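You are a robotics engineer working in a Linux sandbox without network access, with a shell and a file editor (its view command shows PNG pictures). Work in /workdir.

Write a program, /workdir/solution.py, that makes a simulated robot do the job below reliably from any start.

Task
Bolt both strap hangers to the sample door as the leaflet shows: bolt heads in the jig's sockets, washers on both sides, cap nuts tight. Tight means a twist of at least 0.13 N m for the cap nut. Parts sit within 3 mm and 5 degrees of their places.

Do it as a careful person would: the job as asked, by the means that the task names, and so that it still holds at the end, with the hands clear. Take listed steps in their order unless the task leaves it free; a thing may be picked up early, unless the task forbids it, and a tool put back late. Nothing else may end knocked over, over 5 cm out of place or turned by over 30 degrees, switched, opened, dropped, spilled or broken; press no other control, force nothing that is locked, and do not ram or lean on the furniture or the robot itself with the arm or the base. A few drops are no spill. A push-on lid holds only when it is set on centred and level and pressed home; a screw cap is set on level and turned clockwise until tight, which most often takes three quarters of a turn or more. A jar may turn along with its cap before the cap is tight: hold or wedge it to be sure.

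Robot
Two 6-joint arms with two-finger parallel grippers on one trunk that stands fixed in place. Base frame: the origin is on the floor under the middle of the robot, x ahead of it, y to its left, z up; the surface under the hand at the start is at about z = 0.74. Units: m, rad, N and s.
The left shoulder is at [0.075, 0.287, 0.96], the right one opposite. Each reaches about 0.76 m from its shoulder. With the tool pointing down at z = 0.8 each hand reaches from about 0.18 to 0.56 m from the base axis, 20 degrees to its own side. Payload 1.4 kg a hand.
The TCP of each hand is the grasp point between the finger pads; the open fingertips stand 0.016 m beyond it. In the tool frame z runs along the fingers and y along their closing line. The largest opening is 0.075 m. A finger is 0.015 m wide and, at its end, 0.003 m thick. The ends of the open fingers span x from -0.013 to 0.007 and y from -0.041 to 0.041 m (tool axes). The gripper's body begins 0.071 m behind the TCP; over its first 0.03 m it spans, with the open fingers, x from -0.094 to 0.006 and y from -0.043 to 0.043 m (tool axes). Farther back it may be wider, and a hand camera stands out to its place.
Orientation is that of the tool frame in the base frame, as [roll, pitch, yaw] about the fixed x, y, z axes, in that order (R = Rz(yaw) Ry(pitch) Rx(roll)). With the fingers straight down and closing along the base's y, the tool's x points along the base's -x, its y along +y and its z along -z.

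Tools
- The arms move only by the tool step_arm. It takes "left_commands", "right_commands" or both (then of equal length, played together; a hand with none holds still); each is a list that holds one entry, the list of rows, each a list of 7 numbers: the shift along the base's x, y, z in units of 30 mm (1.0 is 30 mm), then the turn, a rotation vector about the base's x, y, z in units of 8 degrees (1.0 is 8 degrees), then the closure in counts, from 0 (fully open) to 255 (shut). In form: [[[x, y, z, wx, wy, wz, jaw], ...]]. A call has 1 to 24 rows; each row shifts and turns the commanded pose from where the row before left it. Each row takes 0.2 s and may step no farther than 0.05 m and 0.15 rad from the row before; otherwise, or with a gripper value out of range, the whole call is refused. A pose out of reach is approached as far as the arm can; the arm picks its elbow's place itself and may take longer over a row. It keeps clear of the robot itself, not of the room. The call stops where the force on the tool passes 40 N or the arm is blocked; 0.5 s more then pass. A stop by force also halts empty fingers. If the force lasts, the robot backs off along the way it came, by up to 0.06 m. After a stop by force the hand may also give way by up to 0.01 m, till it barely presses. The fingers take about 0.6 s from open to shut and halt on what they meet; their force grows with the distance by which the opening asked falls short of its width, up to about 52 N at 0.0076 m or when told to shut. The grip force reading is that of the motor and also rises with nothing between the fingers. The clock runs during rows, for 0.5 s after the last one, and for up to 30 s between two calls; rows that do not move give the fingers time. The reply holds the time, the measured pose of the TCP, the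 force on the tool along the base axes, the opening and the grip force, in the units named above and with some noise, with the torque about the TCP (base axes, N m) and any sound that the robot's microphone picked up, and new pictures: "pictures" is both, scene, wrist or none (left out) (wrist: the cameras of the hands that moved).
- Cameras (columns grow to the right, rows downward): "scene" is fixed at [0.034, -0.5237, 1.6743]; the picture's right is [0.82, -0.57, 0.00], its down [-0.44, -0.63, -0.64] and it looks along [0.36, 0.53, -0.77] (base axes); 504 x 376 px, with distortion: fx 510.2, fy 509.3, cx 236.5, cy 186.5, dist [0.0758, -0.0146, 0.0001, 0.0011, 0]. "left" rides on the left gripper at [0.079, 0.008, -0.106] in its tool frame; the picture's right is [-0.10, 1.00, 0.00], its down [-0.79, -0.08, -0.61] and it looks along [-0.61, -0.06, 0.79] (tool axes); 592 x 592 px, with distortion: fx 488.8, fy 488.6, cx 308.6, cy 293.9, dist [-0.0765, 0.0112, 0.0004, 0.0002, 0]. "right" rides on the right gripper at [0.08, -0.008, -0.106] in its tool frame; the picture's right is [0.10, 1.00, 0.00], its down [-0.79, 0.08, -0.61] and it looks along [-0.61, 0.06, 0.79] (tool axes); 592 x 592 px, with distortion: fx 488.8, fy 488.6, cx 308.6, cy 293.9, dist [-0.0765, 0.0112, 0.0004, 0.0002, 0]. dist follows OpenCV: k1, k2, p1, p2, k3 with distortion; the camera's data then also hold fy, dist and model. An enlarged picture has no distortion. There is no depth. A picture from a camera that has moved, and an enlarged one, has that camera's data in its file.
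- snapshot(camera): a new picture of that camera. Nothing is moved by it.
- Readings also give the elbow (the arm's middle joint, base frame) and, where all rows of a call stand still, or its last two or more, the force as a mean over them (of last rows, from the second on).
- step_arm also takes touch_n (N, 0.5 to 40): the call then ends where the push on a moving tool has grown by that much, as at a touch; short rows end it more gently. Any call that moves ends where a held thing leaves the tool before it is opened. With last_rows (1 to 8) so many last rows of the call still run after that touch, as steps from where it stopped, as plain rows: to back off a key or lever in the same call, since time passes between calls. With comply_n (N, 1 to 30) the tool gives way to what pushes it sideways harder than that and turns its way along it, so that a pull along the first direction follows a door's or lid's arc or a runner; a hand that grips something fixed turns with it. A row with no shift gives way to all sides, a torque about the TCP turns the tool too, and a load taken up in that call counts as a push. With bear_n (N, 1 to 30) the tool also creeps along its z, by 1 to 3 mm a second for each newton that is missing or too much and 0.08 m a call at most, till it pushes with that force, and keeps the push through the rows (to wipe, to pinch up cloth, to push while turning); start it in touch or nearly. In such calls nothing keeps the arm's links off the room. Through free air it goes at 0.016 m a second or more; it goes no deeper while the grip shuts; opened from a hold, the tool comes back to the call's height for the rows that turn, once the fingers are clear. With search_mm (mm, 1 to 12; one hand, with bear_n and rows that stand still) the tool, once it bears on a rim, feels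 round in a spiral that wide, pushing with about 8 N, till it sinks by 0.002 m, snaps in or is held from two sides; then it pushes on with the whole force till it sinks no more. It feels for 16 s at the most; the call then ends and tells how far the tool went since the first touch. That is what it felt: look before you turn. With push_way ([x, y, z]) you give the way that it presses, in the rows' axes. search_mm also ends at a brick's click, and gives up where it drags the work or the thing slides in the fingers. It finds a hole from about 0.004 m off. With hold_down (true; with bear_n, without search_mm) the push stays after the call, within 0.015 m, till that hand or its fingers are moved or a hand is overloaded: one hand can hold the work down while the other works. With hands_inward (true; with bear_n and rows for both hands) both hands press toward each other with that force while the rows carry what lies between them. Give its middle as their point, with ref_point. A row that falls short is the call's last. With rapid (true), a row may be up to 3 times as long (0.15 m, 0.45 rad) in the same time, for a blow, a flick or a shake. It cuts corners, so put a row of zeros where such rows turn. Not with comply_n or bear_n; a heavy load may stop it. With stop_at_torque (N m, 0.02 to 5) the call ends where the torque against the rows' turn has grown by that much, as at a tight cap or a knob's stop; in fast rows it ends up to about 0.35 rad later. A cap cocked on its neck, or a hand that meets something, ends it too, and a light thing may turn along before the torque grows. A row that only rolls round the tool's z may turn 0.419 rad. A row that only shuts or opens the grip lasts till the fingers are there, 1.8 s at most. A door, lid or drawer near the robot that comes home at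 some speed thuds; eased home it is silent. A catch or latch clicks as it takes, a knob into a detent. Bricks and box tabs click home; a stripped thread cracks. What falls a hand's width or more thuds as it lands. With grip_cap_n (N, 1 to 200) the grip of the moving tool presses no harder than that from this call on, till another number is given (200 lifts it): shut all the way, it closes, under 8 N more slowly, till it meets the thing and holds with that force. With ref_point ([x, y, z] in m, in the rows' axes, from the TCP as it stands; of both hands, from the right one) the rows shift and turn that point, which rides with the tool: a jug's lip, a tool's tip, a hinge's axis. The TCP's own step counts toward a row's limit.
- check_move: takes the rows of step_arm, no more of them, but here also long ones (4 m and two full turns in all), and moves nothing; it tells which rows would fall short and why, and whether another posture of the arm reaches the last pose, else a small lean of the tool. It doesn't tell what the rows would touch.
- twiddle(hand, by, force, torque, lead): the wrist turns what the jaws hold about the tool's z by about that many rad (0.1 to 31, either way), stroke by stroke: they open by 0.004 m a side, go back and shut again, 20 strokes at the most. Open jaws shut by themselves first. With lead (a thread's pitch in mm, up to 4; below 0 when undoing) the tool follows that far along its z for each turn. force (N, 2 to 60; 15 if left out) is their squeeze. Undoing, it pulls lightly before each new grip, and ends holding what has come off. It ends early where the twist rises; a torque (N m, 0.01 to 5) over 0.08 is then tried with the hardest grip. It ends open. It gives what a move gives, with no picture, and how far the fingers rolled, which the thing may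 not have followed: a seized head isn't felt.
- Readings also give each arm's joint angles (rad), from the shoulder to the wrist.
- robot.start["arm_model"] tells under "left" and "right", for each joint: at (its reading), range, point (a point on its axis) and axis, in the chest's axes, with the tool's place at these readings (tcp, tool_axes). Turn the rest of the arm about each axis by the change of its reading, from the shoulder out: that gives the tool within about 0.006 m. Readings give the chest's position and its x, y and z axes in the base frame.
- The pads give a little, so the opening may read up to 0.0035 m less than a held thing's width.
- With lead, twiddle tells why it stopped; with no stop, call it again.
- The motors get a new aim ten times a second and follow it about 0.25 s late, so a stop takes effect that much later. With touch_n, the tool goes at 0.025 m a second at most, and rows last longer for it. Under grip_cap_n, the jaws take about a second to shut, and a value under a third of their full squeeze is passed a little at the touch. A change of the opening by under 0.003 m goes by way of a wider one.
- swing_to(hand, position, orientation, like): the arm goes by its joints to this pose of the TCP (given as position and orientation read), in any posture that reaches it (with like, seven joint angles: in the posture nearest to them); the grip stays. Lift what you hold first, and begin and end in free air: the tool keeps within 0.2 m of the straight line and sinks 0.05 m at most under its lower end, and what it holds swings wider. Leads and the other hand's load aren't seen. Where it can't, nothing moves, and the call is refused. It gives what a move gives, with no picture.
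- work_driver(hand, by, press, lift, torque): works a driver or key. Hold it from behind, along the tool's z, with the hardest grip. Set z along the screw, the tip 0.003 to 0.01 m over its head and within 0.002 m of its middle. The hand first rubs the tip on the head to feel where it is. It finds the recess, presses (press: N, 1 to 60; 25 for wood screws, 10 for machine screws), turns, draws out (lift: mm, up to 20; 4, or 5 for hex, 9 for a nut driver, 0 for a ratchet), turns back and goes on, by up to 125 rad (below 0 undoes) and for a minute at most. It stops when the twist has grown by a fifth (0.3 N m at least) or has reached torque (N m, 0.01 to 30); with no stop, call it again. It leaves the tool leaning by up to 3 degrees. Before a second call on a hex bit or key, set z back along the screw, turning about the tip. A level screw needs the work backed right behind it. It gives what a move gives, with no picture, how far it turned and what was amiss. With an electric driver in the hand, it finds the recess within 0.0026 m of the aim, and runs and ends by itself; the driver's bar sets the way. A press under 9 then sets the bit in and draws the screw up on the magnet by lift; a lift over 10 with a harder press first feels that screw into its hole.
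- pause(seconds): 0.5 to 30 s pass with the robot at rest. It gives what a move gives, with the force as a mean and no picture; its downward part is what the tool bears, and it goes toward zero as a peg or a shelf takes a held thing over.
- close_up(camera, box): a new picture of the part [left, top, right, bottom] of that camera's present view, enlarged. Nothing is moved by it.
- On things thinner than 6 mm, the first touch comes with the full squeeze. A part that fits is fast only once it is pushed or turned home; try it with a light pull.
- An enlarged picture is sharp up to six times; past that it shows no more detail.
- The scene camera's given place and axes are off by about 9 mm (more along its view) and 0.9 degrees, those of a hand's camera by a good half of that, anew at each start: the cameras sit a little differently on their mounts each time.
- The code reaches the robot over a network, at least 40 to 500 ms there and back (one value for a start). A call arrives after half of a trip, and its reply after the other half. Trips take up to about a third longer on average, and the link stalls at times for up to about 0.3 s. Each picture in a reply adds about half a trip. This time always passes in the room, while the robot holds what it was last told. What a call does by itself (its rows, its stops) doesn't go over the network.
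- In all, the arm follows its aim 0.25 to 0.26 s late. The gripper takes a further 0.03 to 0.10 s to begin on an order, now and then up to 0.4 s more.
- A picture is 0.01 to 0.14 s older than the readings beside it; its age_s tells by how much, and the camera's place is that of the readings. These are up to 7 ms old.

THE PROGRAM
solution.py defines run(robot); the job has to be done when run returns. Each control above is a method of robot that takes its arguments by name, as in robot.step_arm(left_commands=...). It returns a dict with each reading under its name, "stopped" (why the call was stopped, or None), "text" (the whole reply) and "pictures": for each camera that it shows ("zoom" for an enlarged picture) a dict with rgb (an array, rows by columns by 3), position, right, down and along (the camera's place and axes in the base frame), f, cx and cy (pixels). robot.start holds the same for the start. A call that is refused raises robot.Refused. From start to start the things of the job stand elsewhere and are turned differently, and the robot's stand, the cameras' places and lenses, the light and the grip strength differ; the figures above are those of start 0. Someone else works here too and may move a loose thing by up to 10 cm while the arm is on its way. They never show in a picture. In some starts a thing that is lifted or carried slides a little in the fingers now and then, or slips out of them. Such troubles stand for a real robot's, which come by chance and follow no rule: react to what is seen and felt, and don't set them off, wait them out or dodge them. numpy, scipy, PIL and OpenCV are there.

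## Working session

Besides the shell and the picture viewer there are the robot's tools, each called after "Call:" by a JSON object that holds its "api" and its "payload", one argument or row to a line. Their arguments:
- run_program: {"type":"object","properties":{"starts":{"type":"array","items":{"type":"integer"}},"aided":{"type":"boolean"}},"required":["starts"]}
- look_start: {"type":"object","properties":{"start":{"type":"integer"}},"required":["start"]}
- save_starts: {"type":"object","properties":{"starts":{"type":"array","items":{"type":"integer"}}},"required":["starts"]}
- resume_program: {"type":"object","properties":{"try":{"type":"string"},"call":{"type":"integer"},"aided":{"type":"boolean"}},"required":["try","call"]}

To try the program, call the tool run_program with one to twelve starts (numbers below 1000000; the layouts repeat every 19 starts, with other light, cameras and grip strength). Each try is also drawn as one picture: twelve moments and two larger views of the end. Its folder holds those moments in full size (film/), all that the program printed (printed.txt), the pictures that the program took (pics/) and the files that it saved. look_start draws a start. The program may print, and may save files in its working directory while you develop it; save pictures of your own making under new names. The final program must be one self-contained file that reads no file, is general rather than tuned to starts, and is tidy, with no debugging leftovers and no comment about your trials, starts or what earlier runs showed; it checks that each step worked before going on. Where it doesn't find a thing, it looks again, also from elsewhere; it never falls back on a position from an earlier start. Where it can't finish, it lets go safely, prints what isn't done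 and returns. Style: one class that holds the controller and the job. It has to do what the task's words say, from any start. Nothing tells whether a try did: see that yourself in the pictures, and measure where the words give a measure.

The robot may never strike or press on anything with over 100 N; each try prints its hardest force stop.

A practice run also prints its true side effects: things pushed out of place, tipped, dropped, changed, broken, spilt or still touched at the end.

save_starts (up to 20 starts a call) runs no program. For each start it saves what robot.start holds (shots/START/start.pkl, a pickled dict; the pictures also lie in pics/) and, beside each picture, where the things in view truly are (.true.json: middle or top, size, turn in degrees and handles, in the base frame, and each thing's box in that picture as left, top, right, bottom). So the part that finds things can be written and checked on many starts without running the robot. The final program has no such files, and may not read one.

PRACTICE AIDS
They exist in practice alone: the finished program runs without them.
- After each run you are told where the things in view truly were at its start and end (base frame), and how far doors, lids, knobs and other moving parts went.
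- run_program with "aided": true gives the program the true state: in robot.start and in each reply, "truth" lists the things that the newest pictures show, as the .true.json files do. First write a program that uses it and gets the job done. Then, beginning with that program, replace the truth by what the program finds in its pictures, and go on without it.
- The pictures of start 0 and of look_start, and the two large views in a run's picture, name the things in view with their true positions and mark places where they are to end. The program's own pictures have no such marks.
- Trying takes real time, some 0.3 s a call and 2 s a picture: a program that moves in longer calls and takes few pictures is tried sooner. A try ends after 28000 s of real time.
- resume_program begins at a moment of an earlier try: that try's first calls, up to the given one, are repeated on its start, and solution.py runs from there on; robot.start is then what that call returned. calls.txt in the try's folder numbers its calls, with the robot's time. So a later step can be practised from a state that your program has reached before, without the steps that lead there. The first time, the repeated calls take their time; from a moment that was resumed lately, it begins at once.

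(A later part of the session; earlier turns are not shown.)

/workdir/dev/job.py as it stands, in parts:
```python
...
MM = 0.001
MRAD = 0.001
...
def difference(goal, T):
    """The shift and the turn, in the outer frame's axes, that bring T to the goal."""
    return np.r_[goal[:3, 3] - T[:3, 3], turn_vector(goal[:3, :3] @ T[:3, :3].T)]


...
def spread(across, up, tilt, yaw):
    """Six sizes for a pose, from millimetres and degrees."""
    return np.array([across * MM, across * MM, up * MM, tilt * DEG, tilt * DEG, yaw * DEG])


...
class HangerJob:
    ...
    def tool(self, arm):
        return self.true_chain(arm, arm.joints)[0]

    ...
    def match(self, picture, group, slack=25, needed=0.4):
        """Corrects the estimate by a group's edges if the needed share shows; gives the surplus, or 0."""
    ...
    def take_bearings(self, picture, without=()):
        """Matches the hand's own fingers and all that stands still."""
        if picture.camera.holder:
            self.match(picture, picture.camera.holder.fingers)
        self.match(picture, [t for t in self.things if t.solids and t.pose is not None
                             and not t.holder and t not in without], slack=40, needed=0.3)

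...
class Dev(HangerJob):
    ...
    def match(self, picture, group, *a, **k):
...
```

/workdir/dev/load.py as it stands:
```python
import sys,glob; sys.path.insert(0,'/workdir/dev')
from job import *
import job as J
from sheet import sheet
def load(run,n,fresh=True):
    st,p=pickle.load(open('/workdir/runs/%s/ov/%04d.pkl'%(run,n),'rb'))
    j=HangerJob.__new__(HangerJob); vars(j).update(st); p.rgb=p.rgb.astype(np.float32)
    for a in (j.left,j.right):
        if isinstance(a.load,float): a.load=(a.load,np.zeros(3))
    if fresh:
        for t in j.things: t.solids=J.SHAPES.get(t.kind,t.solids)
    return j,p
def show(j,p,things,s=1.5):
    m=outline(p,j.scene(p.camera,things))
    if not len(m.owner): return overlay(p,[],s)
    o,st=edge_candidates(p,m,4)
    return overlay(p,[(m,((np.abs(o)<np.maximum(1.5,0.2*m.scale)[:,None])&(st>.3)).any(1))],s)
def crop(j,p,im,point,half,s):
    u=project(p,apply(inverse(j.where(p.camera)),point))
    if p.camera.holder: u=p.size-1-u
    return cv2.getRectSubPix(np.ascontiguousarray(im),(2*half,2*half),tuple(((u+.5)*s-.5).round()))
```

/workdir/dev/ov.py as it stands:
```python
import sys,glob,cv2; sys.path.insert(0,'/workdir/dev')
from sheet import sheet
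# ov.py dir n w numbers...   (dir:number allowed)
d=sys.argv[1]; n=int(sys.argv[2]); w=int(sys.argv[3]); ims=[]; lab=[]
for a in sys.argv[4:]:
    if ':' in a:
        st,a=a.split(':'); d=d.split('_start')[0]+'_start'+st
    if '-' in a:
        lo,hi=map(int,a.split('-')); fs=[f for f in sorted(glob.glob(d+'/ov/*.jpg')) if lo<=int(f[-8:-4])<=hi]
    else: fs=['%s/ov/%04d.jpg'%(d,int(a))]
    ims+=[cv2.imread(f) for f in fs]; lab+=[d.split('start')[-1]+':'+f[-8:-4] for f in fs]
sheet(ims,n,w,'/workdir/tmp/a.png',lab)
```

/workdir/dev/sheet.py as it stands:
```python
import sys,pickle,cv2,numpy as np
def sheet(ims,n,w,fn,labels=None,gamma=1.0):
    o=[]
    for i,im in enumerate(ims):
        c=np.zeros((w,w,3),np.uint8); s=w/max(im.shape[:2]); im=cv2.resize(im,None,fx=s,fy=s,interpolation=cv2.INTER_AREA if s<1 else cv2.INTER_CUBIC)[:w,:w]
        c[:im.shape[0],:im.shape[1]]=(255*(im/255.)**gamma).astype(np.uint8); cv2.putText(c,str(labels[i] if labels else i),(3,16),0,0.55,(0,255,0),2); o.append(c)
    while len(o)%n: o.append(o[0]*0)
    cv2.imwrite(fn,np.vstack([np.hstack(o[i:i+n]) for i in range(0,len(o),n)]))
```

View /workdir/tmp/a.png

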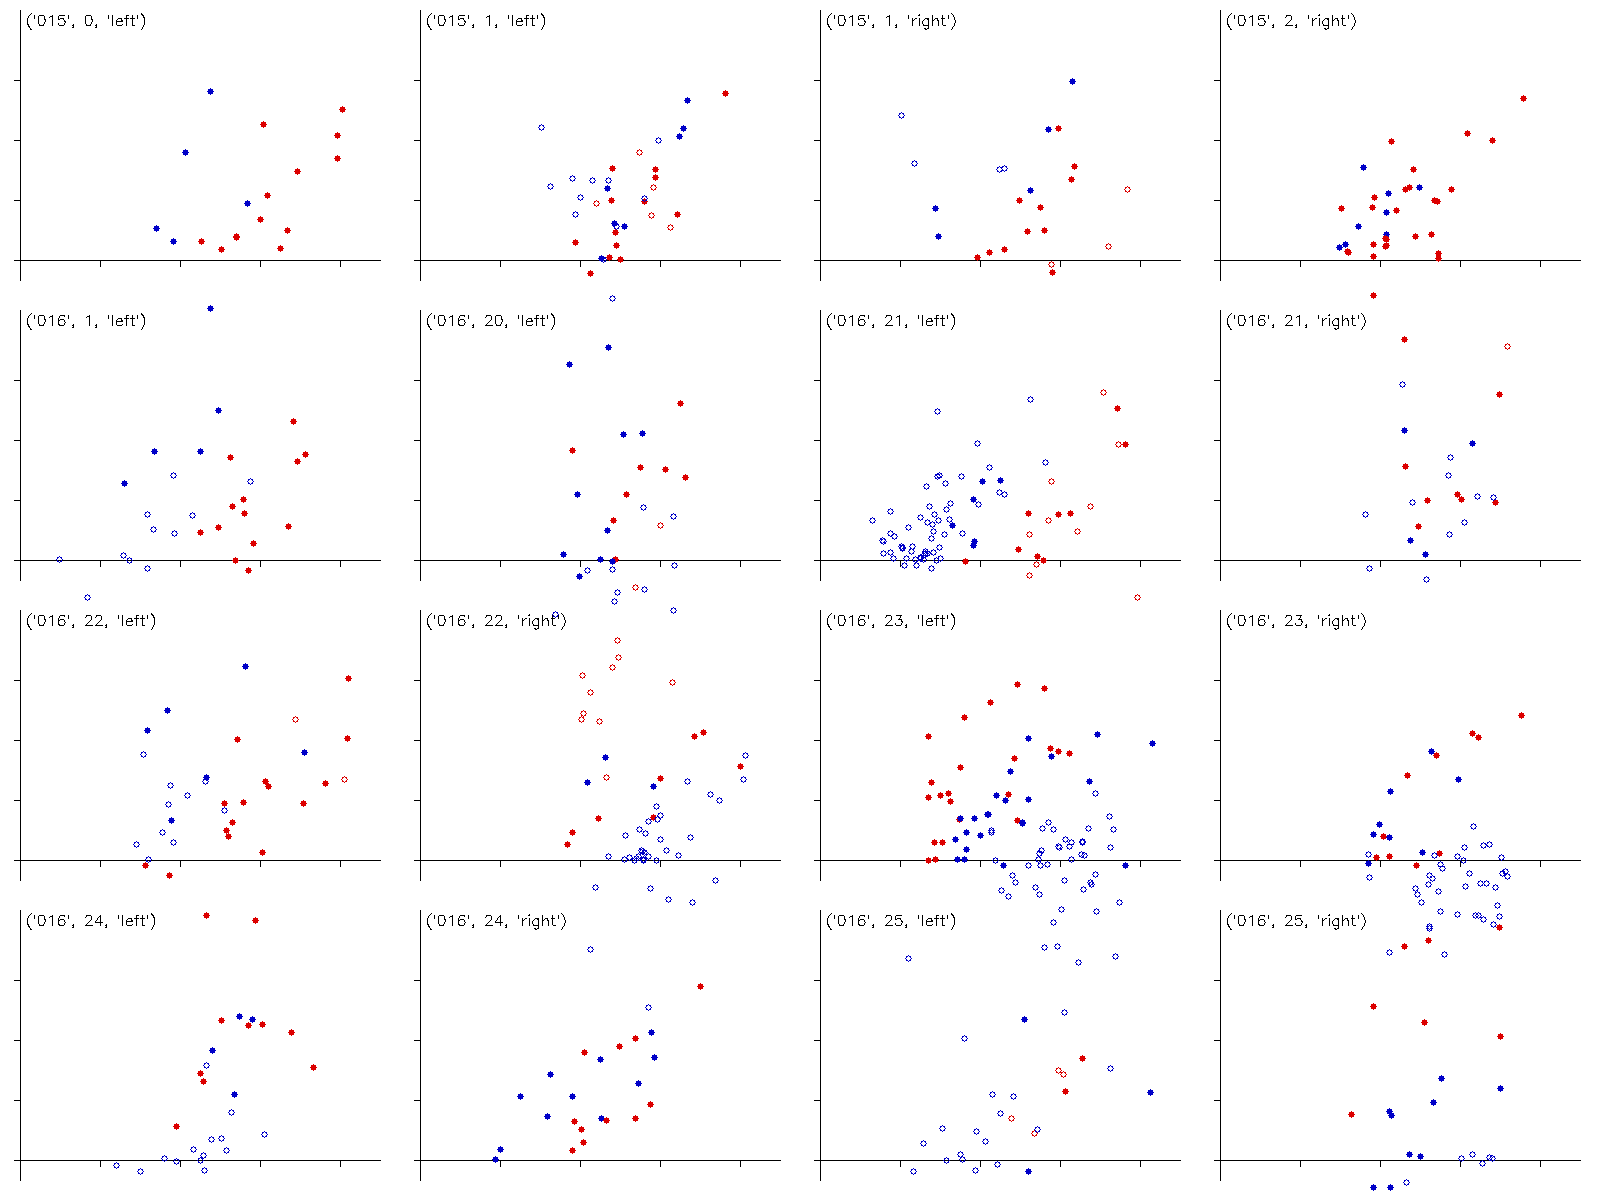

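```bash
cd /workdir && cat > dev/f10.py <<'E'
import sys,pickle,glob
sys.path.insert(0,'dev')
from job import *
rows=pickle.load(open('tmp/rows.pkl','rb'))
j=3
for k in [('016',23,'left'),('016',24,'right'),('016',25,'right')]:
    R=[r for r in rows if (r['run'],r['s'],r['arm'])==k]
    print(k)
    for p,r in zip(R,R[1:]):
        if r['kind']!='pulse' or r['turns'][j]==0 or abs(r['turns'][j])>=.009 or r['load'][0]: continue
        d=np.sign(r['turns'][j])
        print(r['call'],'q4 %.2f t %.2f u %.2f'%(r['before'][j],r['t0'][j],r['u0'][j]),'push %5.1f rest %4.1f moved %5.1f'%((r['aims'][-2][j]-r['before'][j])/MRAD,(r['aims'][-1][j]-r['before'][j])/MRAD,(r['after'][j]-r['before'][j])/MRAD),'rows',len(r['aims']),'prev',p['kind'],r['call']-p['call'],'%.0f'%((p['after'][j]-p['before'][j])/MRAD),(r['turns']/MRAD).round(),'gap %.0f'%(r['gap']/MM))
E
python dev/f10.py | cut -c1-150 | head -130
```

```text
('016', 23, 'left')
115 q4 -0.01 t 0.73 u 0.70 push -35.7 rest -2.2 moved  -9.3 rows 2 prev follow 2 -145 [ 0.  0.  0. -4.  6. -2.] gap 25
116 q4 -0.02 t 0.72 u 0.69 push  32.8 rest -2.2 moved  10.2 rows 2 prev pulse 1 -9 [0. 0. 0. 5. 2. 0.] gap 25
117 q4 -0.01 t 0.73 u 0.70 push -36.6 rest -2.2 moved  -9.0 rows 2 prev pulse 1 10 [ 0.  0.  0. -5.  0.  0.] gap 25
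128 q4 0.47 t 0.71 u 0.67 push -31.3 rest -2.1 moved  -3.3 rows 2 prev follow 2 -75 [ 0.  0.  0. -4.  0.  0.] gap 8
161 q4 0.43 t 0.38 u 0.35 push -27.6 rest -1.1 moved  -8.5 rows 2 prev follow 2 -129 [ 0. -3.  0. -5.  0.  2.] gap 25
172 q4 0.78 t 0.37 u 0.33 push -20.7 rest -1.1 moved  -3.4 rows 2 prev follow 2 -84 [ 0.  0.  0. -3.  0. -3.] gap 8
246 q4 -0.02 t 0.67 u 0.63 push -37.4 rest -2.0 moved  -8.9 rows 2 prev follow 2 -140 [ 0.  0.  0. -8.  6.  0.] gap 41
258 q4 0.51 t 0.70 u 0.67 push -27.9 rest -2.1 moved -13.2 rows 2 prev follow 2 -125 [ 0.  0.  0. -4.  0.  5.] gap 22
259 q4 0.50 t 0.70 u 0.66 push  40.2 rest -2.1 moved   6.5 rows 2 prev pulse 1 -13 [0. 0. 0. 9. 0. 2.] gap 22
260 q4 0.50 t 0.69 u 0.65 push  27.5 rest -2.1 moved   3.8 rows 2 prev pulse 1 7 [0. 0. 0. 3. 0. 0.] gap 22
265 q4 0.51 t 0.70 u 0.66 push -20.1 rest -2.1 moved  -5.2 rows 2 prev pulse 1 -1 [ 0.  0.  0. -1.  0.  0.] gap 22
266 q4 0.50 t 0.70 u 0.66 push  29.4 rest -2.1 moved  -0.5 rows 2 prev pulse 1 -5 [ 0.  0.  0.  4.  0. -7.] gap 22
267 q4 0.50 t 0.69 u 0.66 push  32.5 rest -2.1 moved   5.1 rows 2 prev pulse 1 -0 [ 0.  0.  0.  5.  0. -4.] gap 22
269 q4 0.51 t 0.69 u 0.65 push  24.7 rest -2.1 moved   0.9 rows 2 prev pulse 2 5 [0. 0. 0. 1. 0. 5.] gap 22
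271 q4 0.51 t 0.69 u 0.65 push  24.7 rest -2.1 moved   2.3 rows 2 prev pulse 1 -0 [0. 0. 0. 1. 0. 2.] gap 22
272 q4 0.51 t 0.70 u 0.66 push -20.1 rest -2.1 moved -10.3 rows 2 prev pulse 1 2 [ 0. -2.  0. -1.  0.  0.] gap 22
273 q4 0.50 t 0.69 u 0.65 push  41.0 rest -2.1 moved  10.4 rows 2 prev pulse 1 -10 [0. 0. 0. 8. 0. 0.] gap 22
274 q4 0.51 t 0.70 u 0.66 push -20.4 rest -2.1 moved  -6.5 rows 2 prev pulse 1 10 [ 0.  0.  0. -1.  0.  0.] gap 22
275 q4 0.50 t 0.69 u 0.66 push  31.8 rest -2.1 moved   3.2 rows 2 prev pulse 1 -6 [0. 0. 0. 5. 0. 0.] gap 22
276 q4 0.51 t 0.69 u 0.65 push  23.6 rest -2.1 moved   0.0 rows 2 prev pulse 1 3 [ 0.  0.  0.  1.  0. -1.] gap 22
280 q4 0.51 t 0.69 u 0.65 push  27.3 rest -2.1 moved   3.8 rows 2 prev pulse 2 -0 [ 0. -2.  0.  2.  0.  0.] gap 22
303 q4 0.51 t 0.68 u 0.65 push  24.0 rest -2.1 moved   3.4 rows 2 prev pulse 1 -0 [ 0. -2.  0.  1.  0. -5.] gap 22
304 q4 0.51 t 0.69 u 0.65 push -21.7 rest -2.1 moved  -1.5 rows 2 prev pulse 1 3 [ 0. -2.  0. -2.  0. -3.] gap 22
306 q4 0.51 t 0.69 u 0.66 push -20.7 rest -2.1 moved  -1.4 rows 2 prev pulse 1 0 [ 0.  0.  0. -1.  0.  0.] gap 22
308 q4 0.51 t 0.69 u 0.66 push  24.6 rest -2.1 moved   0.0 rows 2 prev pulse 1 -2 [0. 0. 0. 2. 0. 0.] gap 22
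309 q4 0.51 t 0.69 u 0.65 push  25.7 rest -2.1 moved   3.5 rows 2 prev pulse 1 0 [0. 0. 0. 2. 0. 0.] gap 22
310 q4 0.51 t 0.69 u 0.65 push -20.9 rest -2.1 moved  -0.0 rows 2 prev pulse 1 3 [ 0.  0.  0. -1.  0.  0.] gap 22
311 q4 0.51 t 0.70 u 0.66 push -21.6 rest -2.1 moved  -5.4 rows 2 prev pulse 1 -0 [ 0.  0.  0. -1.  0.  0.] gap 22
313 q4 0.51 t 0.69 u 0.65 push  29.6 rest -2.1 moved   4.9 rows 2 prev pulse 2 -5 [0. 0. 0. 4. 0. 2.] gap 22
344 q4 0.51 t 0.69 u 0.65 push -20.0 rest -2.1 moved   0.0 rows 2 prev pulse 1 -0 [ 0.  0.  0. -1.  0.  0.] gap 22
355 q4 0.35 t 0.88 u 0.84 push -36.2 rest -2.6 moved -14.3 rows 2 prev follow 2 -96 [ 0. -3.  0. -7.  7.  3.] gap 41
356 q4 0.34 t 0.86 u 0.83 push  37.0 rest -2.6 moved   8.6 rows 2 prev pulse 1 -14 [0. 3. 0. 7. 2. 0.] gap 41
367 q4 0.05 t 0.88 u 0.85 push -24.7 rest -2.6 moved  -4.9 rows 5 prev follow 2 -78 [  0.   0.   0.  -2.   4. -13.] gap 24
368 q4 0.04 t 0.88 u 0.85 push  28.4 rest -2.6 moved   2.0 rows 5 prev pulse 1 -5 [  0.   0.   0.   3.   0. -17.] gap 24
369 q4 0.04 t 0.88 u 0.84 push  25.2 rest -2.6 moved   1.7 rows 2 prev pulse 1 2 [ 0.  0.  0.  2.  0. -7.] gap 24
371 q4 0.05 t 0.88 u 0.85 push -24.5 rest -2.6 moved  -5.6 rows 5 prev pulse 2 2 [ 0.  0.  0. -2.  0. 18.] gap 24
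372 q4 0.04 t 0.88 u 0.84 push  32.1 rest -2.7 moved   7.4 rows 2 prev pulse 1 -6 [0. 0. 0. 5. 0. 7.] gap 24
373 q4 0.05 t 0.88 u 0.85 push -26.0 rest -2.6 moved  -7.7 rows 2 prev pulse 1 7 [ 0.  0.  0. -2.  0.  3.] gap 24
374 q4 0.04 t 0.88 u 0.85 push  30.3 rest -2.7 moved   5.4 rows 2 prev pulse 1 -8 [0. 0. 0. 5. 0. 0.] gap 24
385 q4 0.38 t 0.59 u 0.55 push -29.0 rest -1.7 moved  -5.4 rows 2 prev follow 2 -128 [ 0. -3.  0. -6.  3. -2.] gap 28
916 q4 0.90 t 0.17 u 0.13 push -26.0 rest -0.5 moved -14.6 rows 2 prev follow 2 -119 [ 0. -3.  0. -8. -5. -4.] gap 48
920 q4 0.87 t 0.16 u 0.12 push  39.5 rest -0.5 moved  -0.5 rows 2 prev lower 1 -6 [ 0. -5.  0.  6.  5.  6.] gap 48
921 q4 0.87 t 0.17 u 0.14 push -19.4 rest -0.5 moved -11.9 rows 2 prev pulse 1 -0 [ 0.  0.  0. -5.  3. -4.] gap 48
1086 q4 -0.71 t 1.40 u 1.39 push  55.1 rest -4.2 moved   9.7 rows 2 prev pulse 1 -30 [0. 0. 0. 7. 2. 6.] gap 24
1136 q4 -0.06 t 1.28 u 1.26 push -39.9 rest -3.8 moved -54.4 rows 5 prev pulse 1 -54 [23. 18.  0. -6. 80. 33.] gap 24
('016', 24, 'right')
21 q4 0.03 t 0.84 u 0.84 push  37.2 rest -2.5 moved  10.6 rows 2 prev pulse 1 -24 [ 0. -3.  0.  6. -5.  0.] gap 25
23 q4 0.04 t 0.85 u 0.85 push -43.4 rest -2.5 moved -14.5 rows 2 prev pulse 2 11 [ 0.  0.  0. -7.  4.  0.] gap 25
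24 q4 0.02 t 0.84 u 0.84 push  37.6 rest -2.6 moved   8.5 rows 2 prev pulse 1 -14 [0. 0. 0. 7. 0. 0.] gap 25
26 q4 0.03 t 0.85 u 0.85 push -35.2 rest -2.5 moved -10.2 rows 2 prev pulse 2 9 [ 0.  0.  0. -4. -4.  0.] gap 25
27 q4 0.02 t 0.85 u 0.85 push  35.6 rest -2.6 moved   6.3 rows 2 prev pulse 1 -10 [ 0.  0.  0.  7. -2.  0.] gap 25
37 q4 0.48 t 0.76 u 0.75 push  23.3 rest -2.3 moved   3.6 rows 2 prev follow 2 -77 [ 0. -6.  0.  2. -5.  0.] gap 8
38 q4 0.48 t 0.76 u 0.76 push -27.6 rest -2.3 moved  -2.5 rows 2 prev pulse 1 4 [ 0. -7.  0. -2.  0. -3.] gap 8
60 q4 0.34 t 0.65 u 0.65 push  29.0 rest -2.0 moved   3.5 rows 2 prev pulse 1 -16 [0. 2. 0. 5. 2. 5.] gap 25
71 q4 0.56 t 0.60 u 0.59 push -34.6 rest -1.8 moved  -4.6 rows 2 prev follow 2 -72 [ 0. -8.  0. -6.  3.  0.] gap 8
72 q4 0.55 t 0.61 u 0.60 push -25.2 rest -1.8 moved  -3.2 rows 2 prev pulse 1 -5 [ 0. -6.  0. -2.  3.  4.] gap 8
76 q4 0.55 t 0.62 u 0.62 push -26.6 rest -1.8 moved  -9.0 rows 2 prev pulse 2 -4 [ 0. -4.  0. -3. -4. -3.] gap 8
77 q4 0.54 t 0.61 u 0.61 push  28.5 rest -1.9 moved   8.3 rows 2 prev pulse 1 -9 [ 0.  0.  0.  5. -2.  0.] gap 8
78 q4 0.54 t 0.61 u 0.61 push -26.4 rest -1.8 moved  -1.4 rows 2 prev pulse 1 8 [ 0.  0.  0. -3. -2.  0.] gap 8
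80 q4 0.54 t 0.61 u 0.61 push -25.0 rest -1.8 moved  -0.8 rows 2 prev pulse 2 -1 [ 0.  0.  0. -2.  0. -6.] gap 8
182 q4 -0.05 t 0.77 u 0.78 push -34.5 rest -2.3 moved  -3.4 rows 2 prev pulse 1 -13 [ 0.  0.  0. -5.  4.  2.] gap 41
192 q4 0.53 t 0.76 u 0.76 push  23.8 rest -2.3 moved   7.1 rows 5 prev follow 2 -77 [  0.  -5.   0.   3.   7. -16.] gap 24
193 q4 0.54 t 0.77 u 0.77 push -30.8 rest -2.3 moved  -3.3 rows 5 prev pulse 1 7 [  0.  -3.   0.  -3.   0. -11.] gap 24
195 q4 0.53 t 0.76 u 0.76 push  20.0 rest -2.3 moved   5.3 rows 2 prev pulse 2 -3 [0. 0. 0. 2. 0. 7.] gap 24
196 q4 0.54 t 0.78 u 0.77 push -32.5 rest -2.3 moved  -9.4 rows 2 prev pulse 1 5 [ 0.  0.  0. -4.  0.  2.] gap 24
197 q4 0.53 t 0.77 u 0.77 push  26.6 rest -2.3 moved   5.3 rows 2 prev pulse 1 -9 [0. 0. 0. 5. 0. 0.] gap 24
220 q4 0.67 t 0.56 u 0.55 push  14.9 rest -1.7 moved   0.0 rows 5 prev follow 2 -68 [  0.   0.   0.   1.   5. -15.] gap 24
221 q4 0.67 t 0.55 u 0.55 push  15.5 rest -1.7 moved   0.9 rows 5 prev pulse 1 0 [  0.   0.   0.   1.   0. -18.] gap 24
('016', 25, 'right')
31 q4 0.50 t 0.78 u 0.70 push -41.9 rest -2.3 moved -10.3 rows 5 prev follow 2 -68 [  0.   0.   0.  -7.   8. -19.] gap 8
32 q4 0.49 t 0.78 u 0.70 push  28.1 rest -2.3 moved   4.0 rows 5 prev pulse 1 -10 [  0.   0.   0.   3.   5. -16.] gap 8
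48 q4 0.21 t 0.65 u 0.57 push  33.3 rest -2.0 moved   6.8 rows 2 prev pulse 2 -18 [ 0. -4.  0.  6.  0.  1.] gap 25
71 q4 0.53 t 0.45 u 0.36 push -29.7 rest -1.3 moved -18.3 rows 2 prev follow 2 -121 [ 0. -3.  0. -5.  0.  4.] gap 25
74 q4 0.52 t 0.44 u 0.35 push  28.5 rest -1.3 moved   0.3 rows 2 prev pulse 2 8 [ 0.  0.  0.  5. -1.  0.] gap 25
75 q4 0.52 t 0.43 u 0.35 push  30.1 rest -1.3 moved   4.8 rows 2 prev pulse 1 0 [ 0.  0.  0.  5. -1.  0.] gap 25
142 q4 -0.23 t 0.87 u 0.80 push -42.8 rest -2.5 moved -19.4 rows 2 prev follow 2 -171 [ 0.  0.  0. -8. -6.  0.] gap 41
157 q4 0.40 t 0.85 u 0.78 push -33.2 rest -2.5 moved -11.5 rows 2 prev pulse 1 -4 [ 0.  0.  0. -5.  0.  5.] gap 24
158 q4 0.39 t 0.86 u 0.78 push -24.0 rest -2.6 moved  -3.8 rows 2 prev pulse 1 -11 [ 0. -5.  0. -1.  0.  4.] gap 24
160 q4 0.39 t 0.86 u 0.78 push  29.0 rest -2.6 moved   3.7 rows 2 prev pulse 2 -4 [ 0. -4.  0.  2.  0. -4.] gap 24
184 q4 0.54 t 0.66 u 0.58 push -28.8 rest -2.0 moved -17.8 rows 5 prev follow 2 -68 [  0.   2.   0.  -5.   4. -12.] gap 24
185 q4 0.52 t 0.66 u 0.58 push  24.9 rest -2.0 moved  -2.3 rows 5 prev pulse 1 -18 [  0.   0.   0.   2.   0. -10.] gap 24
186 q4 0.52 t 0.66 u 0.58 push  27.0 rest -2.0 moved  -2.3 rows 2 prev pulse 1 -2 [ 0. -3.  0.  2.  0.  0.] gap 24
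188 q4 0.51 t 0.68 u 0.60 push -25.1 rest -2.0 moved -12.8 rows 2 prev pulse 1 -6 [ 0.  0.  0. -4.  0. -2.] gap 24
189 q4 0.50 t 0.68 u 0.59 push  40.9 rest -2.0 moved   6.0 rows 2 prev pulse 1 -13 [ 0.  0.  0.  7.  0. -2.] gap 24
191 q4 0.50 t 0.67 u 0.59 push  29.4 rest -2.0 moved   0.5 rows 5 prev pulse 2 6 [0. 0. 0. 2. 0. 9.] gap 24
```

```bash
cd /workdir && for s in 1 21 22 23 25; do echo "== $s"; grep -E -A2 "RESULT (hanger|door)" runs/016_start$s/log.txt | grep -E "RESULT|pic" | cut -c1-150; done
```

```text
== 1
342 520s RESULT door True [ 0.99 -0.86  0.14  0.04  0.1   0.11]
342 520s   pic 342 left f489 finger:0.62 table:0.81 door:0.74[-0.8,0.7,0.9]
343 520s   pic 343 right f489 finger:0.86 table:0.84 door:0.70[,0.,-0.,-0.]
387 599s RESULT hanger False [-0.   -0.    0.04  0.    0.01 -0.  ]
387 599s   pic 387 left f489 finger:0.85 table:0.69 hanger:0.37(no)
== 21
420 592s RESULT door True [ 1.22 -0.81  0.17  0.05  0.22  0.06]
420 592s   pic 420 left f489 finger:0.62 table:0.83 door:0.77[-0.7,0.9,1.,]
421 592s   pic 421 right f489 finger:0.81 table:0.83 door:0.69[-0.2,0.1,0.1]
474 683s RESULT hanger True [-0.24 -0.8   0.05  0.12 -0.    0.66]
474 683s   pic 474 left f489 finger:0.77 table:0.70 hanger:0.75[-0.3,-0.4,-0.7]
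527 765s RESULT hanger True [ 0.24  0.67  0.23  0.05 -0.12  0.15]
527 765s   pic 527 right f489 finger:0.61 table:0.85 hanger:0.70[0.6,0.4,0.2]
528 765s   pic 528 left f981 finger:0.75 table:0.72 hanger:0.67[-0.4,-0.,-0.2]
== 22
362 537s RESULT door True [ 0.94 -0.75  0.15  0.08  0.12  0.05]
362 537s   pic 362 left f489 finger:0.88 table:0.82 door:0.70[-0.7,0.7,0.8]
363 537s   pic 363 right f489 finger:0.85 table:0.87 door:0.70[-0.,,0.1,-0.,]
411 618s RESULT hanger True [-1.27 -1.2  -0.04  0.1  -0.02  0.67]
411 618s   pic 411 left f489 finger:0.68 table:0.75 hanger:0.75[,0.2,-1.3,-1.,]
542 780s RESULT hanger True [ 0.6   0.37  0.47  0.11 -0.24 -0.06]
542 780s   pic 542 right f489 finger:0.78 table:0.85 hanger:0.61[0.3,0.6,0.6]
543 780s   pic 543 left f1001 finger:0.73 table:0.80 hanger:0.72[,0.3,-0.1,-0.,]
== 23
885 1217s RESULT door True [-0.48  0.83  0.35  0.03  0.06 -0.02]
885 1217s   pic 885 left f489 finger:0.75 table:0.87 door:0.69[,0.8,0.,-0.8]
886 1217s   pic 886 right f489 finger:0.87 table:0.82 door:0.69[0.1,0.,0.,]
936 1301s RESULT hanger True [-1.48 -0.41 -0.01  0.1  -0.15 -0.62]
936 1301s   pic 936 left f489 finger:0.83 table:0.56 hanger:0.74[,0.9,-0.8,-1.,]
1077 1491s RESULT hanger True [ 0.29  0.57  0.4  -0.01 -0.17  0.4 ]
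1077 1491s   pic 1077 right f489 finger:0.70 table:0.87 hanger:0.66[0.5,0.5,0.2]
1078 1491s   pic 1078 left f1011 finger:0.78 table:0.80 hanger:0.71[-0.1,-0.,-0.1]
== 25
319 463s RESULT door True [ 1.19 -0.63  0.27 -0.    0.23 -0.06]
319 463s   pic 319 left f489 finger:0.58 table:0.85 door:0.78[-0.5,0.9,0.9]
320 463s   pic 320 right f489 finger:0.81 table:0.84 door:0.67[-0.1,-0.2,-0.1]
368 545s RESULT hanger True [ 0.15  0.83 -0.03  0.14 -0.04 -0.94]
368 545s   pic 368 left f489 finger:0.84 table:0.64 hanger:0.74[0.4,0.1,0.8]
420 626s RESULT hanger True [ 0.29  0.38  0.38  0.   -0.18  0.39]
420 626s   pic 420 right f489 finger:0.67 table:0.83 hanger:0.65[0.3,0.5,0.2]
421 626s   pic 421 left f1006 finger:0.83 table:0.82 hanger:0.69[-0.3,-0.2,-0.3]
```

```bash
cd /workdir && python dev/ov.py runs/016_start21 3 640 527 528 22:542 543 25:420 421
```

```text
(no output)
```

View /workdir/tmp/a.png

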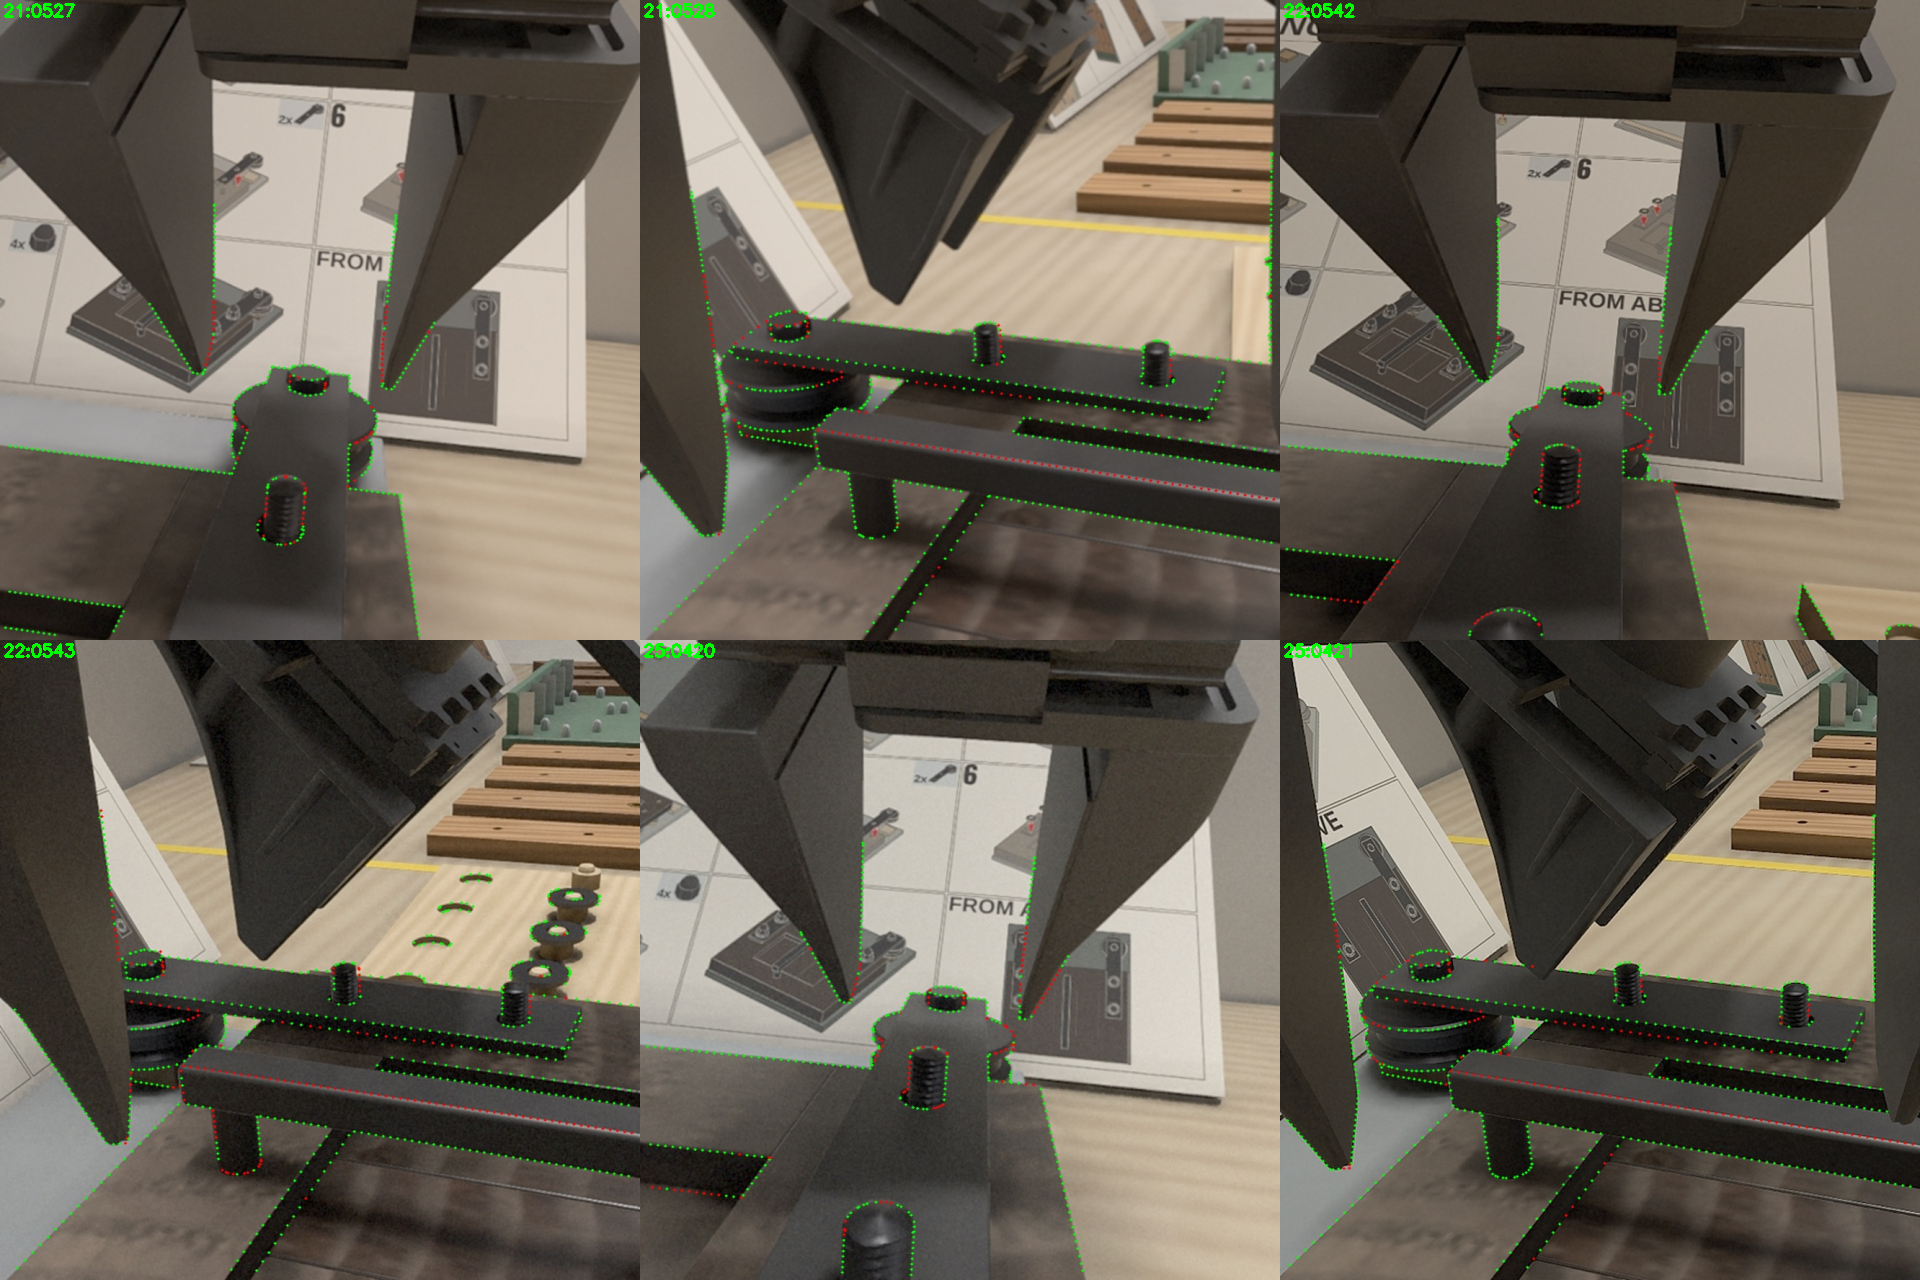

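```bash
cd /workdir && cat > dev/g1.py <<'E'
import sys; sys.path.insert(0,'/workdir/dev')
from load import *
ims=[]
for run,n in (('016_start21',528),('016_start22',543),('016_start25',421),('016_start23',1078)):
    j,p=load(run,n)
    j.take_bearings(p)
    arm=j.right
    ims.append(show(j,p,arm.fingers,1.3))
    T=j.tool(arm)
    s=j.match(p,arm.fingers)
    print(run,s,p.weights.mean(),difference(j.tool(arm),T)/spread(1,1,1,1))
sheet(ims,2,780,'/workdir/tmp/a.png',['']*len(ims))
E
python dev/g1.py
```

```text
016_start21 26.895862641251973 0.7634576032601619 [ 0.41  0.12 -0.29 -0.03  0.02 -0.03]
016_start22 30.56913021194485 0.786951015341074 [ 0.79  0.14 -0.3  -0.04  0.02 -0.03]
016_start25 24.099199478898125 0.7256648578229477 [ 0.74  0.18 -0.31 -0.02  0.    0.03]
016_start23 25.935824208091113 0.7652932987055087 [ 0.54  0.11 -0.22 -0.02  0.02  0.02]
```

View /workdir/tmp/a.png

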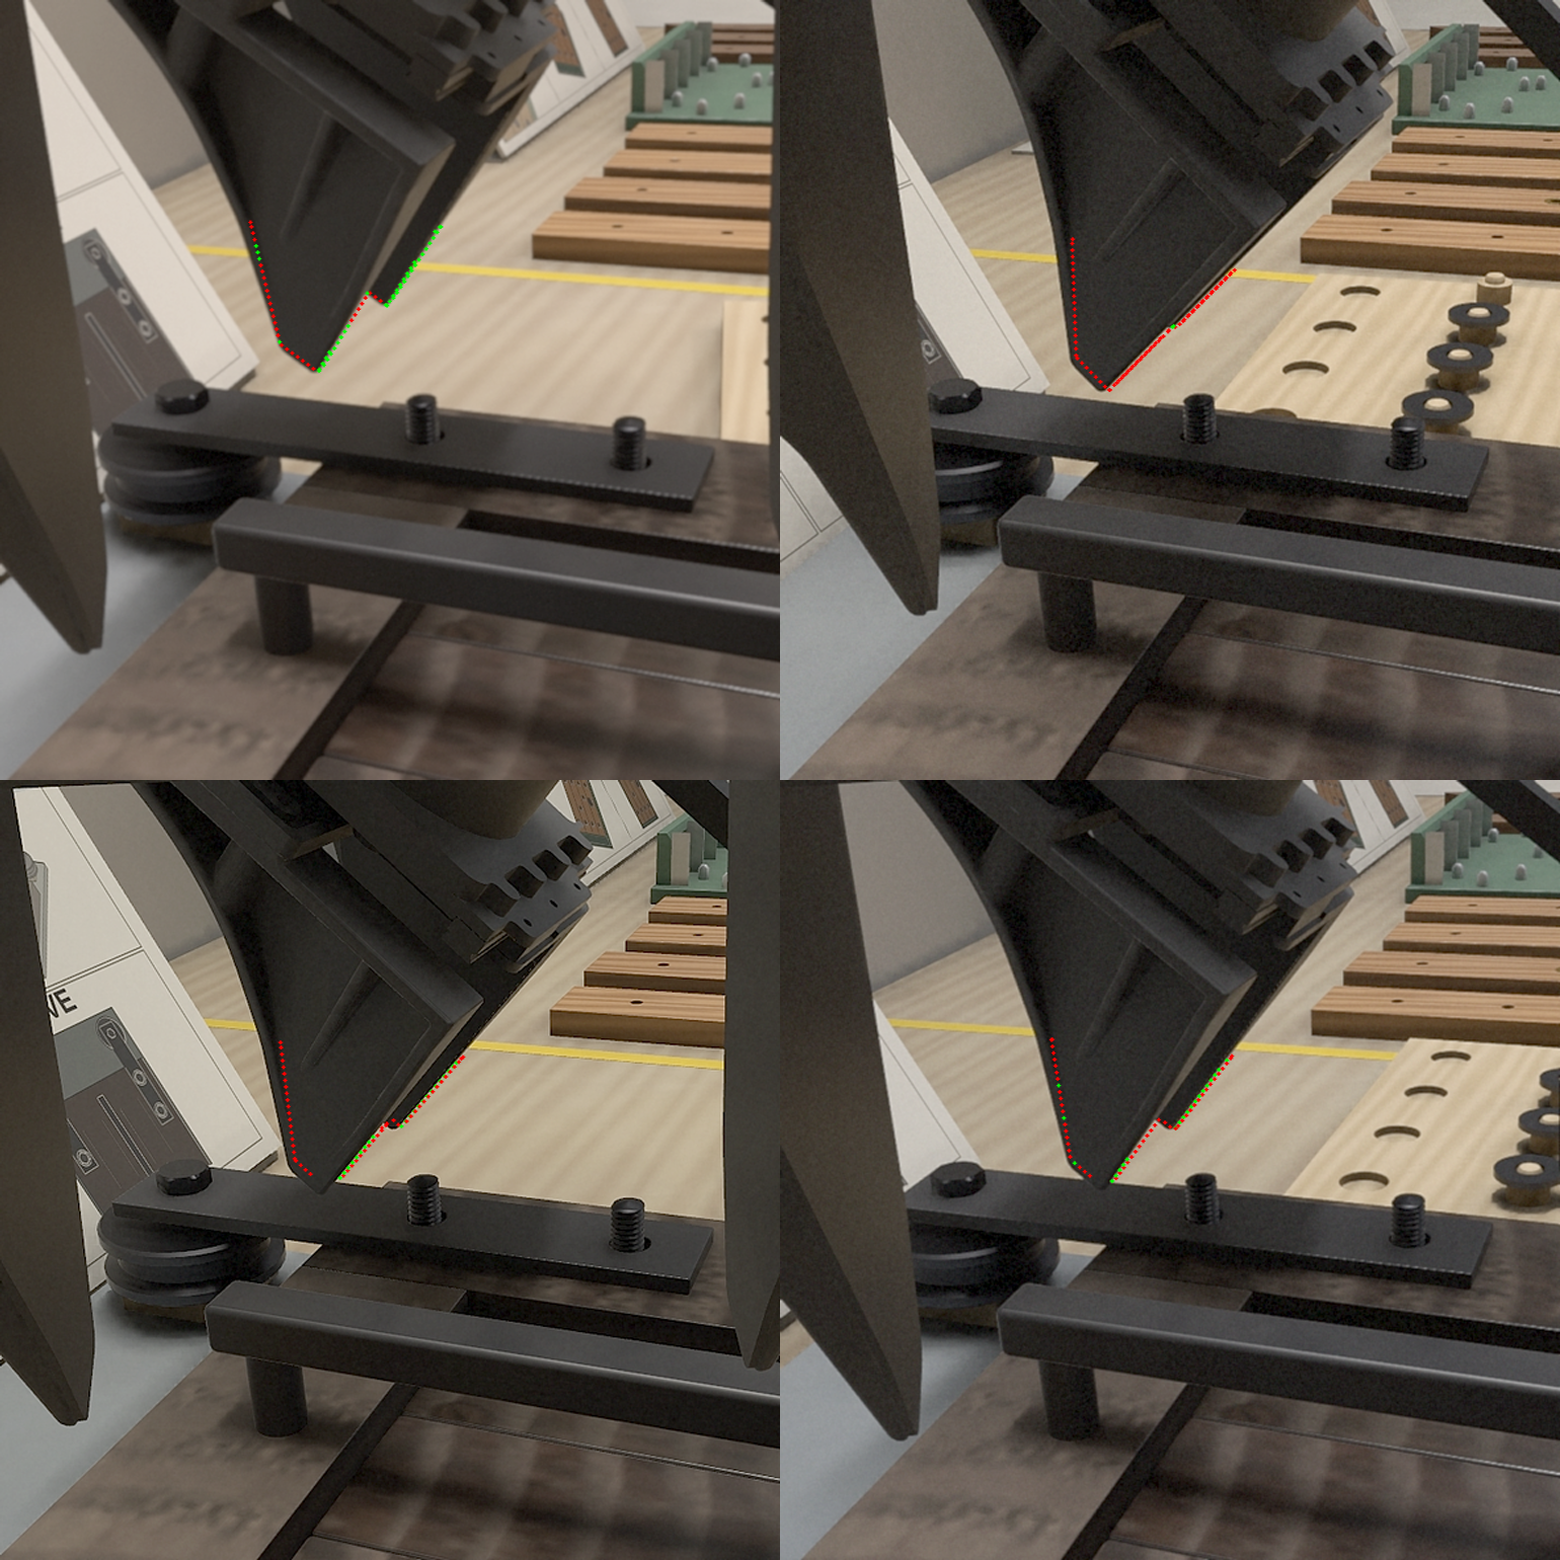

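```bash
cd /workdir && grep -c STROKE runs/*/log.txt | grep -v ":0"; for f in $(grep -l STROKE runs/015*/log.txt); do echo == $f; grep -E "NUT|PICK.*nut|sunk" $f | cut -c1-100 | tail -32; done; grep -E "STROKE" runs/015_start1/log.txt | cut -c1-170 | sed -n '1,6p;34,46p'
```

```text
(no output)
```

```bash
cd /workdir && ls runs/015_start1; grep -il "nut" runs/*/log.txt; grep -vE "^[0-9]+ [0-9]+s   (pic|move|pulse|lower|set_jaws)|trim|lower" runs/015_start1/log.txt | cut -c1-190 | tail -90
```

```text
calls.txt
ck_bolts.pkl
ck_door.pkl
ck_end.pkl
ck_washers.pkl
film
film.png
log.txt
moves.pkl
ov
printed.txt
solution.py
runs/015_start2/log.txt
1 0s swing left [ 2.72 -0.46  0.42 12.38  3.31 38.66] None
2 0s swing right [  4.5    1.18   0.94  -3.63  -6.86 -36.77] None
15 34s jig (array([560.42,  58.98, 740.03]), np.float64(0.0))
15 34s board (array([ 491.12, -193.39,  739.99]), np.float64(9.9))
15 34s door (array([403.39, 352.3 , 740.  ]), np.float64(-13.4))
15 34s hanger (array([673.46, 349.85, 761.99]), np.float64(86.1))
15 34s hanger (array([758.33, 343.86, 761.99]), np.float64(86.1))
15 34s left offset [ 1.71  4.61  8.68 -7.21 -7.85 -7.86] sag [ 0.    0.96  0.71  9.09 11.88  0.  ] base [ -1.57   3.2    0.05  -0.45 -21.65   0.22] mount [-1.79  0.35  1.55 -1.26 -0.8  -0.31
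15 34s right offset [ -6.01   0.58  -1.32  10.04 -26.41  21.69] sag [ 0.    1.08  0.48  9.01 11.82 -0.  ] base [-0.13  1.03  1.18  3.05 -4.7  -0.52] mount [-1.57 -1.16  5.7  -0.9   7.17  0.1
15 34s PICK right bolt [ 587.36 -249.73  748.05] [5, 36]
27 52s  in hand [24.06 -0.12 39.82] tilt 0.6
37 66s sunk [ 0.65  0.35 -4.53  0.7  -0.49  0.22]
40 70s RESULT bolt True [ 0.11  0.19  0.02 -0.02  0.07  2.06]
40 70s PICK right bolt [ 578.4  -203.25  747.98] [11, 27]
54 90s  in hand [17.71 -0.08 39.98] tilt 0.8
64 104s sunk [ 0.06  0.11 -2.81 -0.03  0.66 -0.63]
67 108s RESULT bolt True [-0.14 -0.08 -0.   -0.03 -0.16 -1.62]
67 108s PICK right bolt [ 571.01 -155.83  748.05] [16, 24]
78 125s  in hand [17.81  0.25 41.6 ] tilt 0.1
87 140s RESULT bolt True [-0.3  -0.05 -0.06  0.14 -0.16  0.09]
87 140s PICK left bolt [340.11  26.33 740.01] [-44, 30]
100 162s  in hand [19.   -0.14 40.36] tilt 0.5
109 174s sunk [-0.65  0.14 -2.59 -0.05  0.11  0.36]
112 179s RESULT bolt True [-0.01  0.02 -0.   -0.03 -0.1   1.34]
112 179s PICK right bolt [ 564.19 -107.26  747.92] [21, 24]
124 200s  in hand [17.62  0.32 43.62] tilt 0.5
131 212s RESULT bolt True [-0.99  0.21 -0.06  0.16 -0.18 -0.54]
131 212s PICK left bolt [341.88  22.99 740.  ] [-45, 15]
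143 232s  in hand [14.35  0.08 43.46] tilt 0.6
149 242s sunk [-0.22  0.31 -1.97 -0.24 -0.12  0.11]
152 246s RESULT bolt True [-0.01  0.07 -0.01 -0.09 -0.19 -0.39]
152 246s CHECKPOINT bolts
152 246s PICK right washer [ 530.17 -258.45  760.98] [5, 33]
163 266s  in hand [ 4.7  -0.51 15.36] tilt 1.7
179 285s sunk [-1.2  -0.3  -4.49 -2.51 -0.68  0.52]
182 290s RESULT washer True [ 0.    0.84  0.07  1.82 -2.06 -0.03]
182 290s PICK right washer [ 475.74 -268.21  760.87] [4, 27]
193 307s  in hand [ 3.01 -0.51 14.99] tilt 2.5
204 322s sunk [-1.44 -0.52 -6.7  -2.22 -1.48  0.12]
207 326s RESULT washer True [ 0.25 -0.14  0.04  1.34 -3.28 -0.01]
207 326s PICK left washer [ 504.51 -117.38  760.79] [-43, 36]
224 356s  in hand [ 2.64  0.7  15.67] tilt 2.6
237 372s sunk [-1.25  0.23 -3.91  1.38 -1.01 -0.17]
240 377s RESULT washer True [ 0.   -0.18  0.01 -1.65 -2.53 -0.02]
240 377s PICK left washer [ 450.32 -127.27  760.72] [-48, 33]
251 395s  in hand [ 5.44 -0.03 16.28] tilt 0.2
261 410s sunk [-1.99  0.5  -6.73 -0.79  1.18  0.85]
264 414s RESULT washer True [-0.37 -0.01 -0.05 -0.58 -0.3  -0.  ]
264 414s CHECKPOINT washers
264 414s PICK left door [405.89 352.17 739.93] [-13, 24]
275 432s  in hand [22.26 -0.2  55.81] tilt 0.1
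299 462s sunk [-0.71  0.98 -5.02 -0.21  0.94 -0.07]
333 501s RESULT door True [ 1.16 -0.86  0.28  0.04  0.03  0.16]
335 501s CHECKPOINT door
358 545s LAID [ 2.69 -5.49  0.7   0.07  1.55  6.49]
358 545s PICK left hanger [542.52 283.86 748.86] [81, 18]
373 565s  in hand [48.91  0.15  7.04] tilt 9.0
394 603s RESULT hanger True [ 5.11  3.27  0.56  0.17 -0.08  1.67]
394 603s PICK right hanger [307.57   7.1  748.75] [57, 48]
404 625s  in hand [ 39.55   0.07 -13.23] tilt 8.7
424 652s sunk [-0.6  -0.72 -4.04 -0.56  0.82 -0.22]
438 672s RESULT hanger True [ 0.55  0.83  0.6   0.06 -0.25  0.07]
465 721s LAID [ 4.13 -2.7   0.85 -0.24 -0.46  7.07]
465 721s PICK left hanger [543.96 286.66 749.02] [82, 39]
467 725s FAILED Traceback (most recent call last):
  File "solution.py", line 1473, in run
    space['scenario'](job, start)
    ~~~~~~~~~~~~~~~~~^^^^^^^^^^^^
  File "<string>", line 14, in scenario
  File "solution.py", line 1284, in fit_hanger
    self.take(arm, hanger, at(BOLT_TIP))
    ~~~~~~~~~^^^^^^^^^^^^^^^^^^^^^^^^^^^
  File "solution.py", line 1202, in take
    self.pick(arm, part, yaws[0], max(leans[0], leans[1] + tilt_of(self.where(part)) - tilt_of(T)))
    ~~~~~~~~~^^^^^^^^^^^^^^^^^^^^^^^^^^^^^^^^^^^^^^^^^^^^^^^^^^^^^^^^^^^^^^^^^^^^^^^^^^^^^^^^^^^^^^
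  File "solution.py", line 1456, in pick
    super().pick(arm, part, *a, **k)
    ~~~~~~~~~~~~^^^^^^^^^^^^^^^^^^^^
  File "solution.py", line 1086, in pick
    raise RuntimeError(f"a {part.kind} is not where it was")
RuntimeError: a hanger is not where it was

467 725s jig (array([561.12,  54.88, 740.15]), np.float64(-0.4))
467 725s board (array([ 489.85, -196.53,  739.82]), np.float64(9.4))
467 725s door (array([517.67,  54.43, 756.63]), np.float64(-0.3))
467 725s hanger (array([560.66, -44.32, 784.5 ]), np.float64(-0.3))
467 725s hanger (array([543.96, 286.65, 749.02]), np.float64(82.1))
467 725s left offset [-10.81   5.17  -2.27   9.97 -15.19 -13.35] sag [ 0.    0.57  0.68  3.61  9.06 -0.52] base [  1.9    2.56  -1.27   1.76 -14.13  -0.65] mount [-1.36  0.29  2.74 -0.78 -7.
467 725s right offset [-13.64  14.51  16.36  -0.39 -35.63  26.38] sag [ 0.    0.91 -0.17  2.13 10.88 -0.07] base [ -1.56   0.01  -0.94   1.21 -30.66  -1.29] mount [-3.71 -1.68  5.84 -4.13 20
467 725s CHECKPOINT end
```

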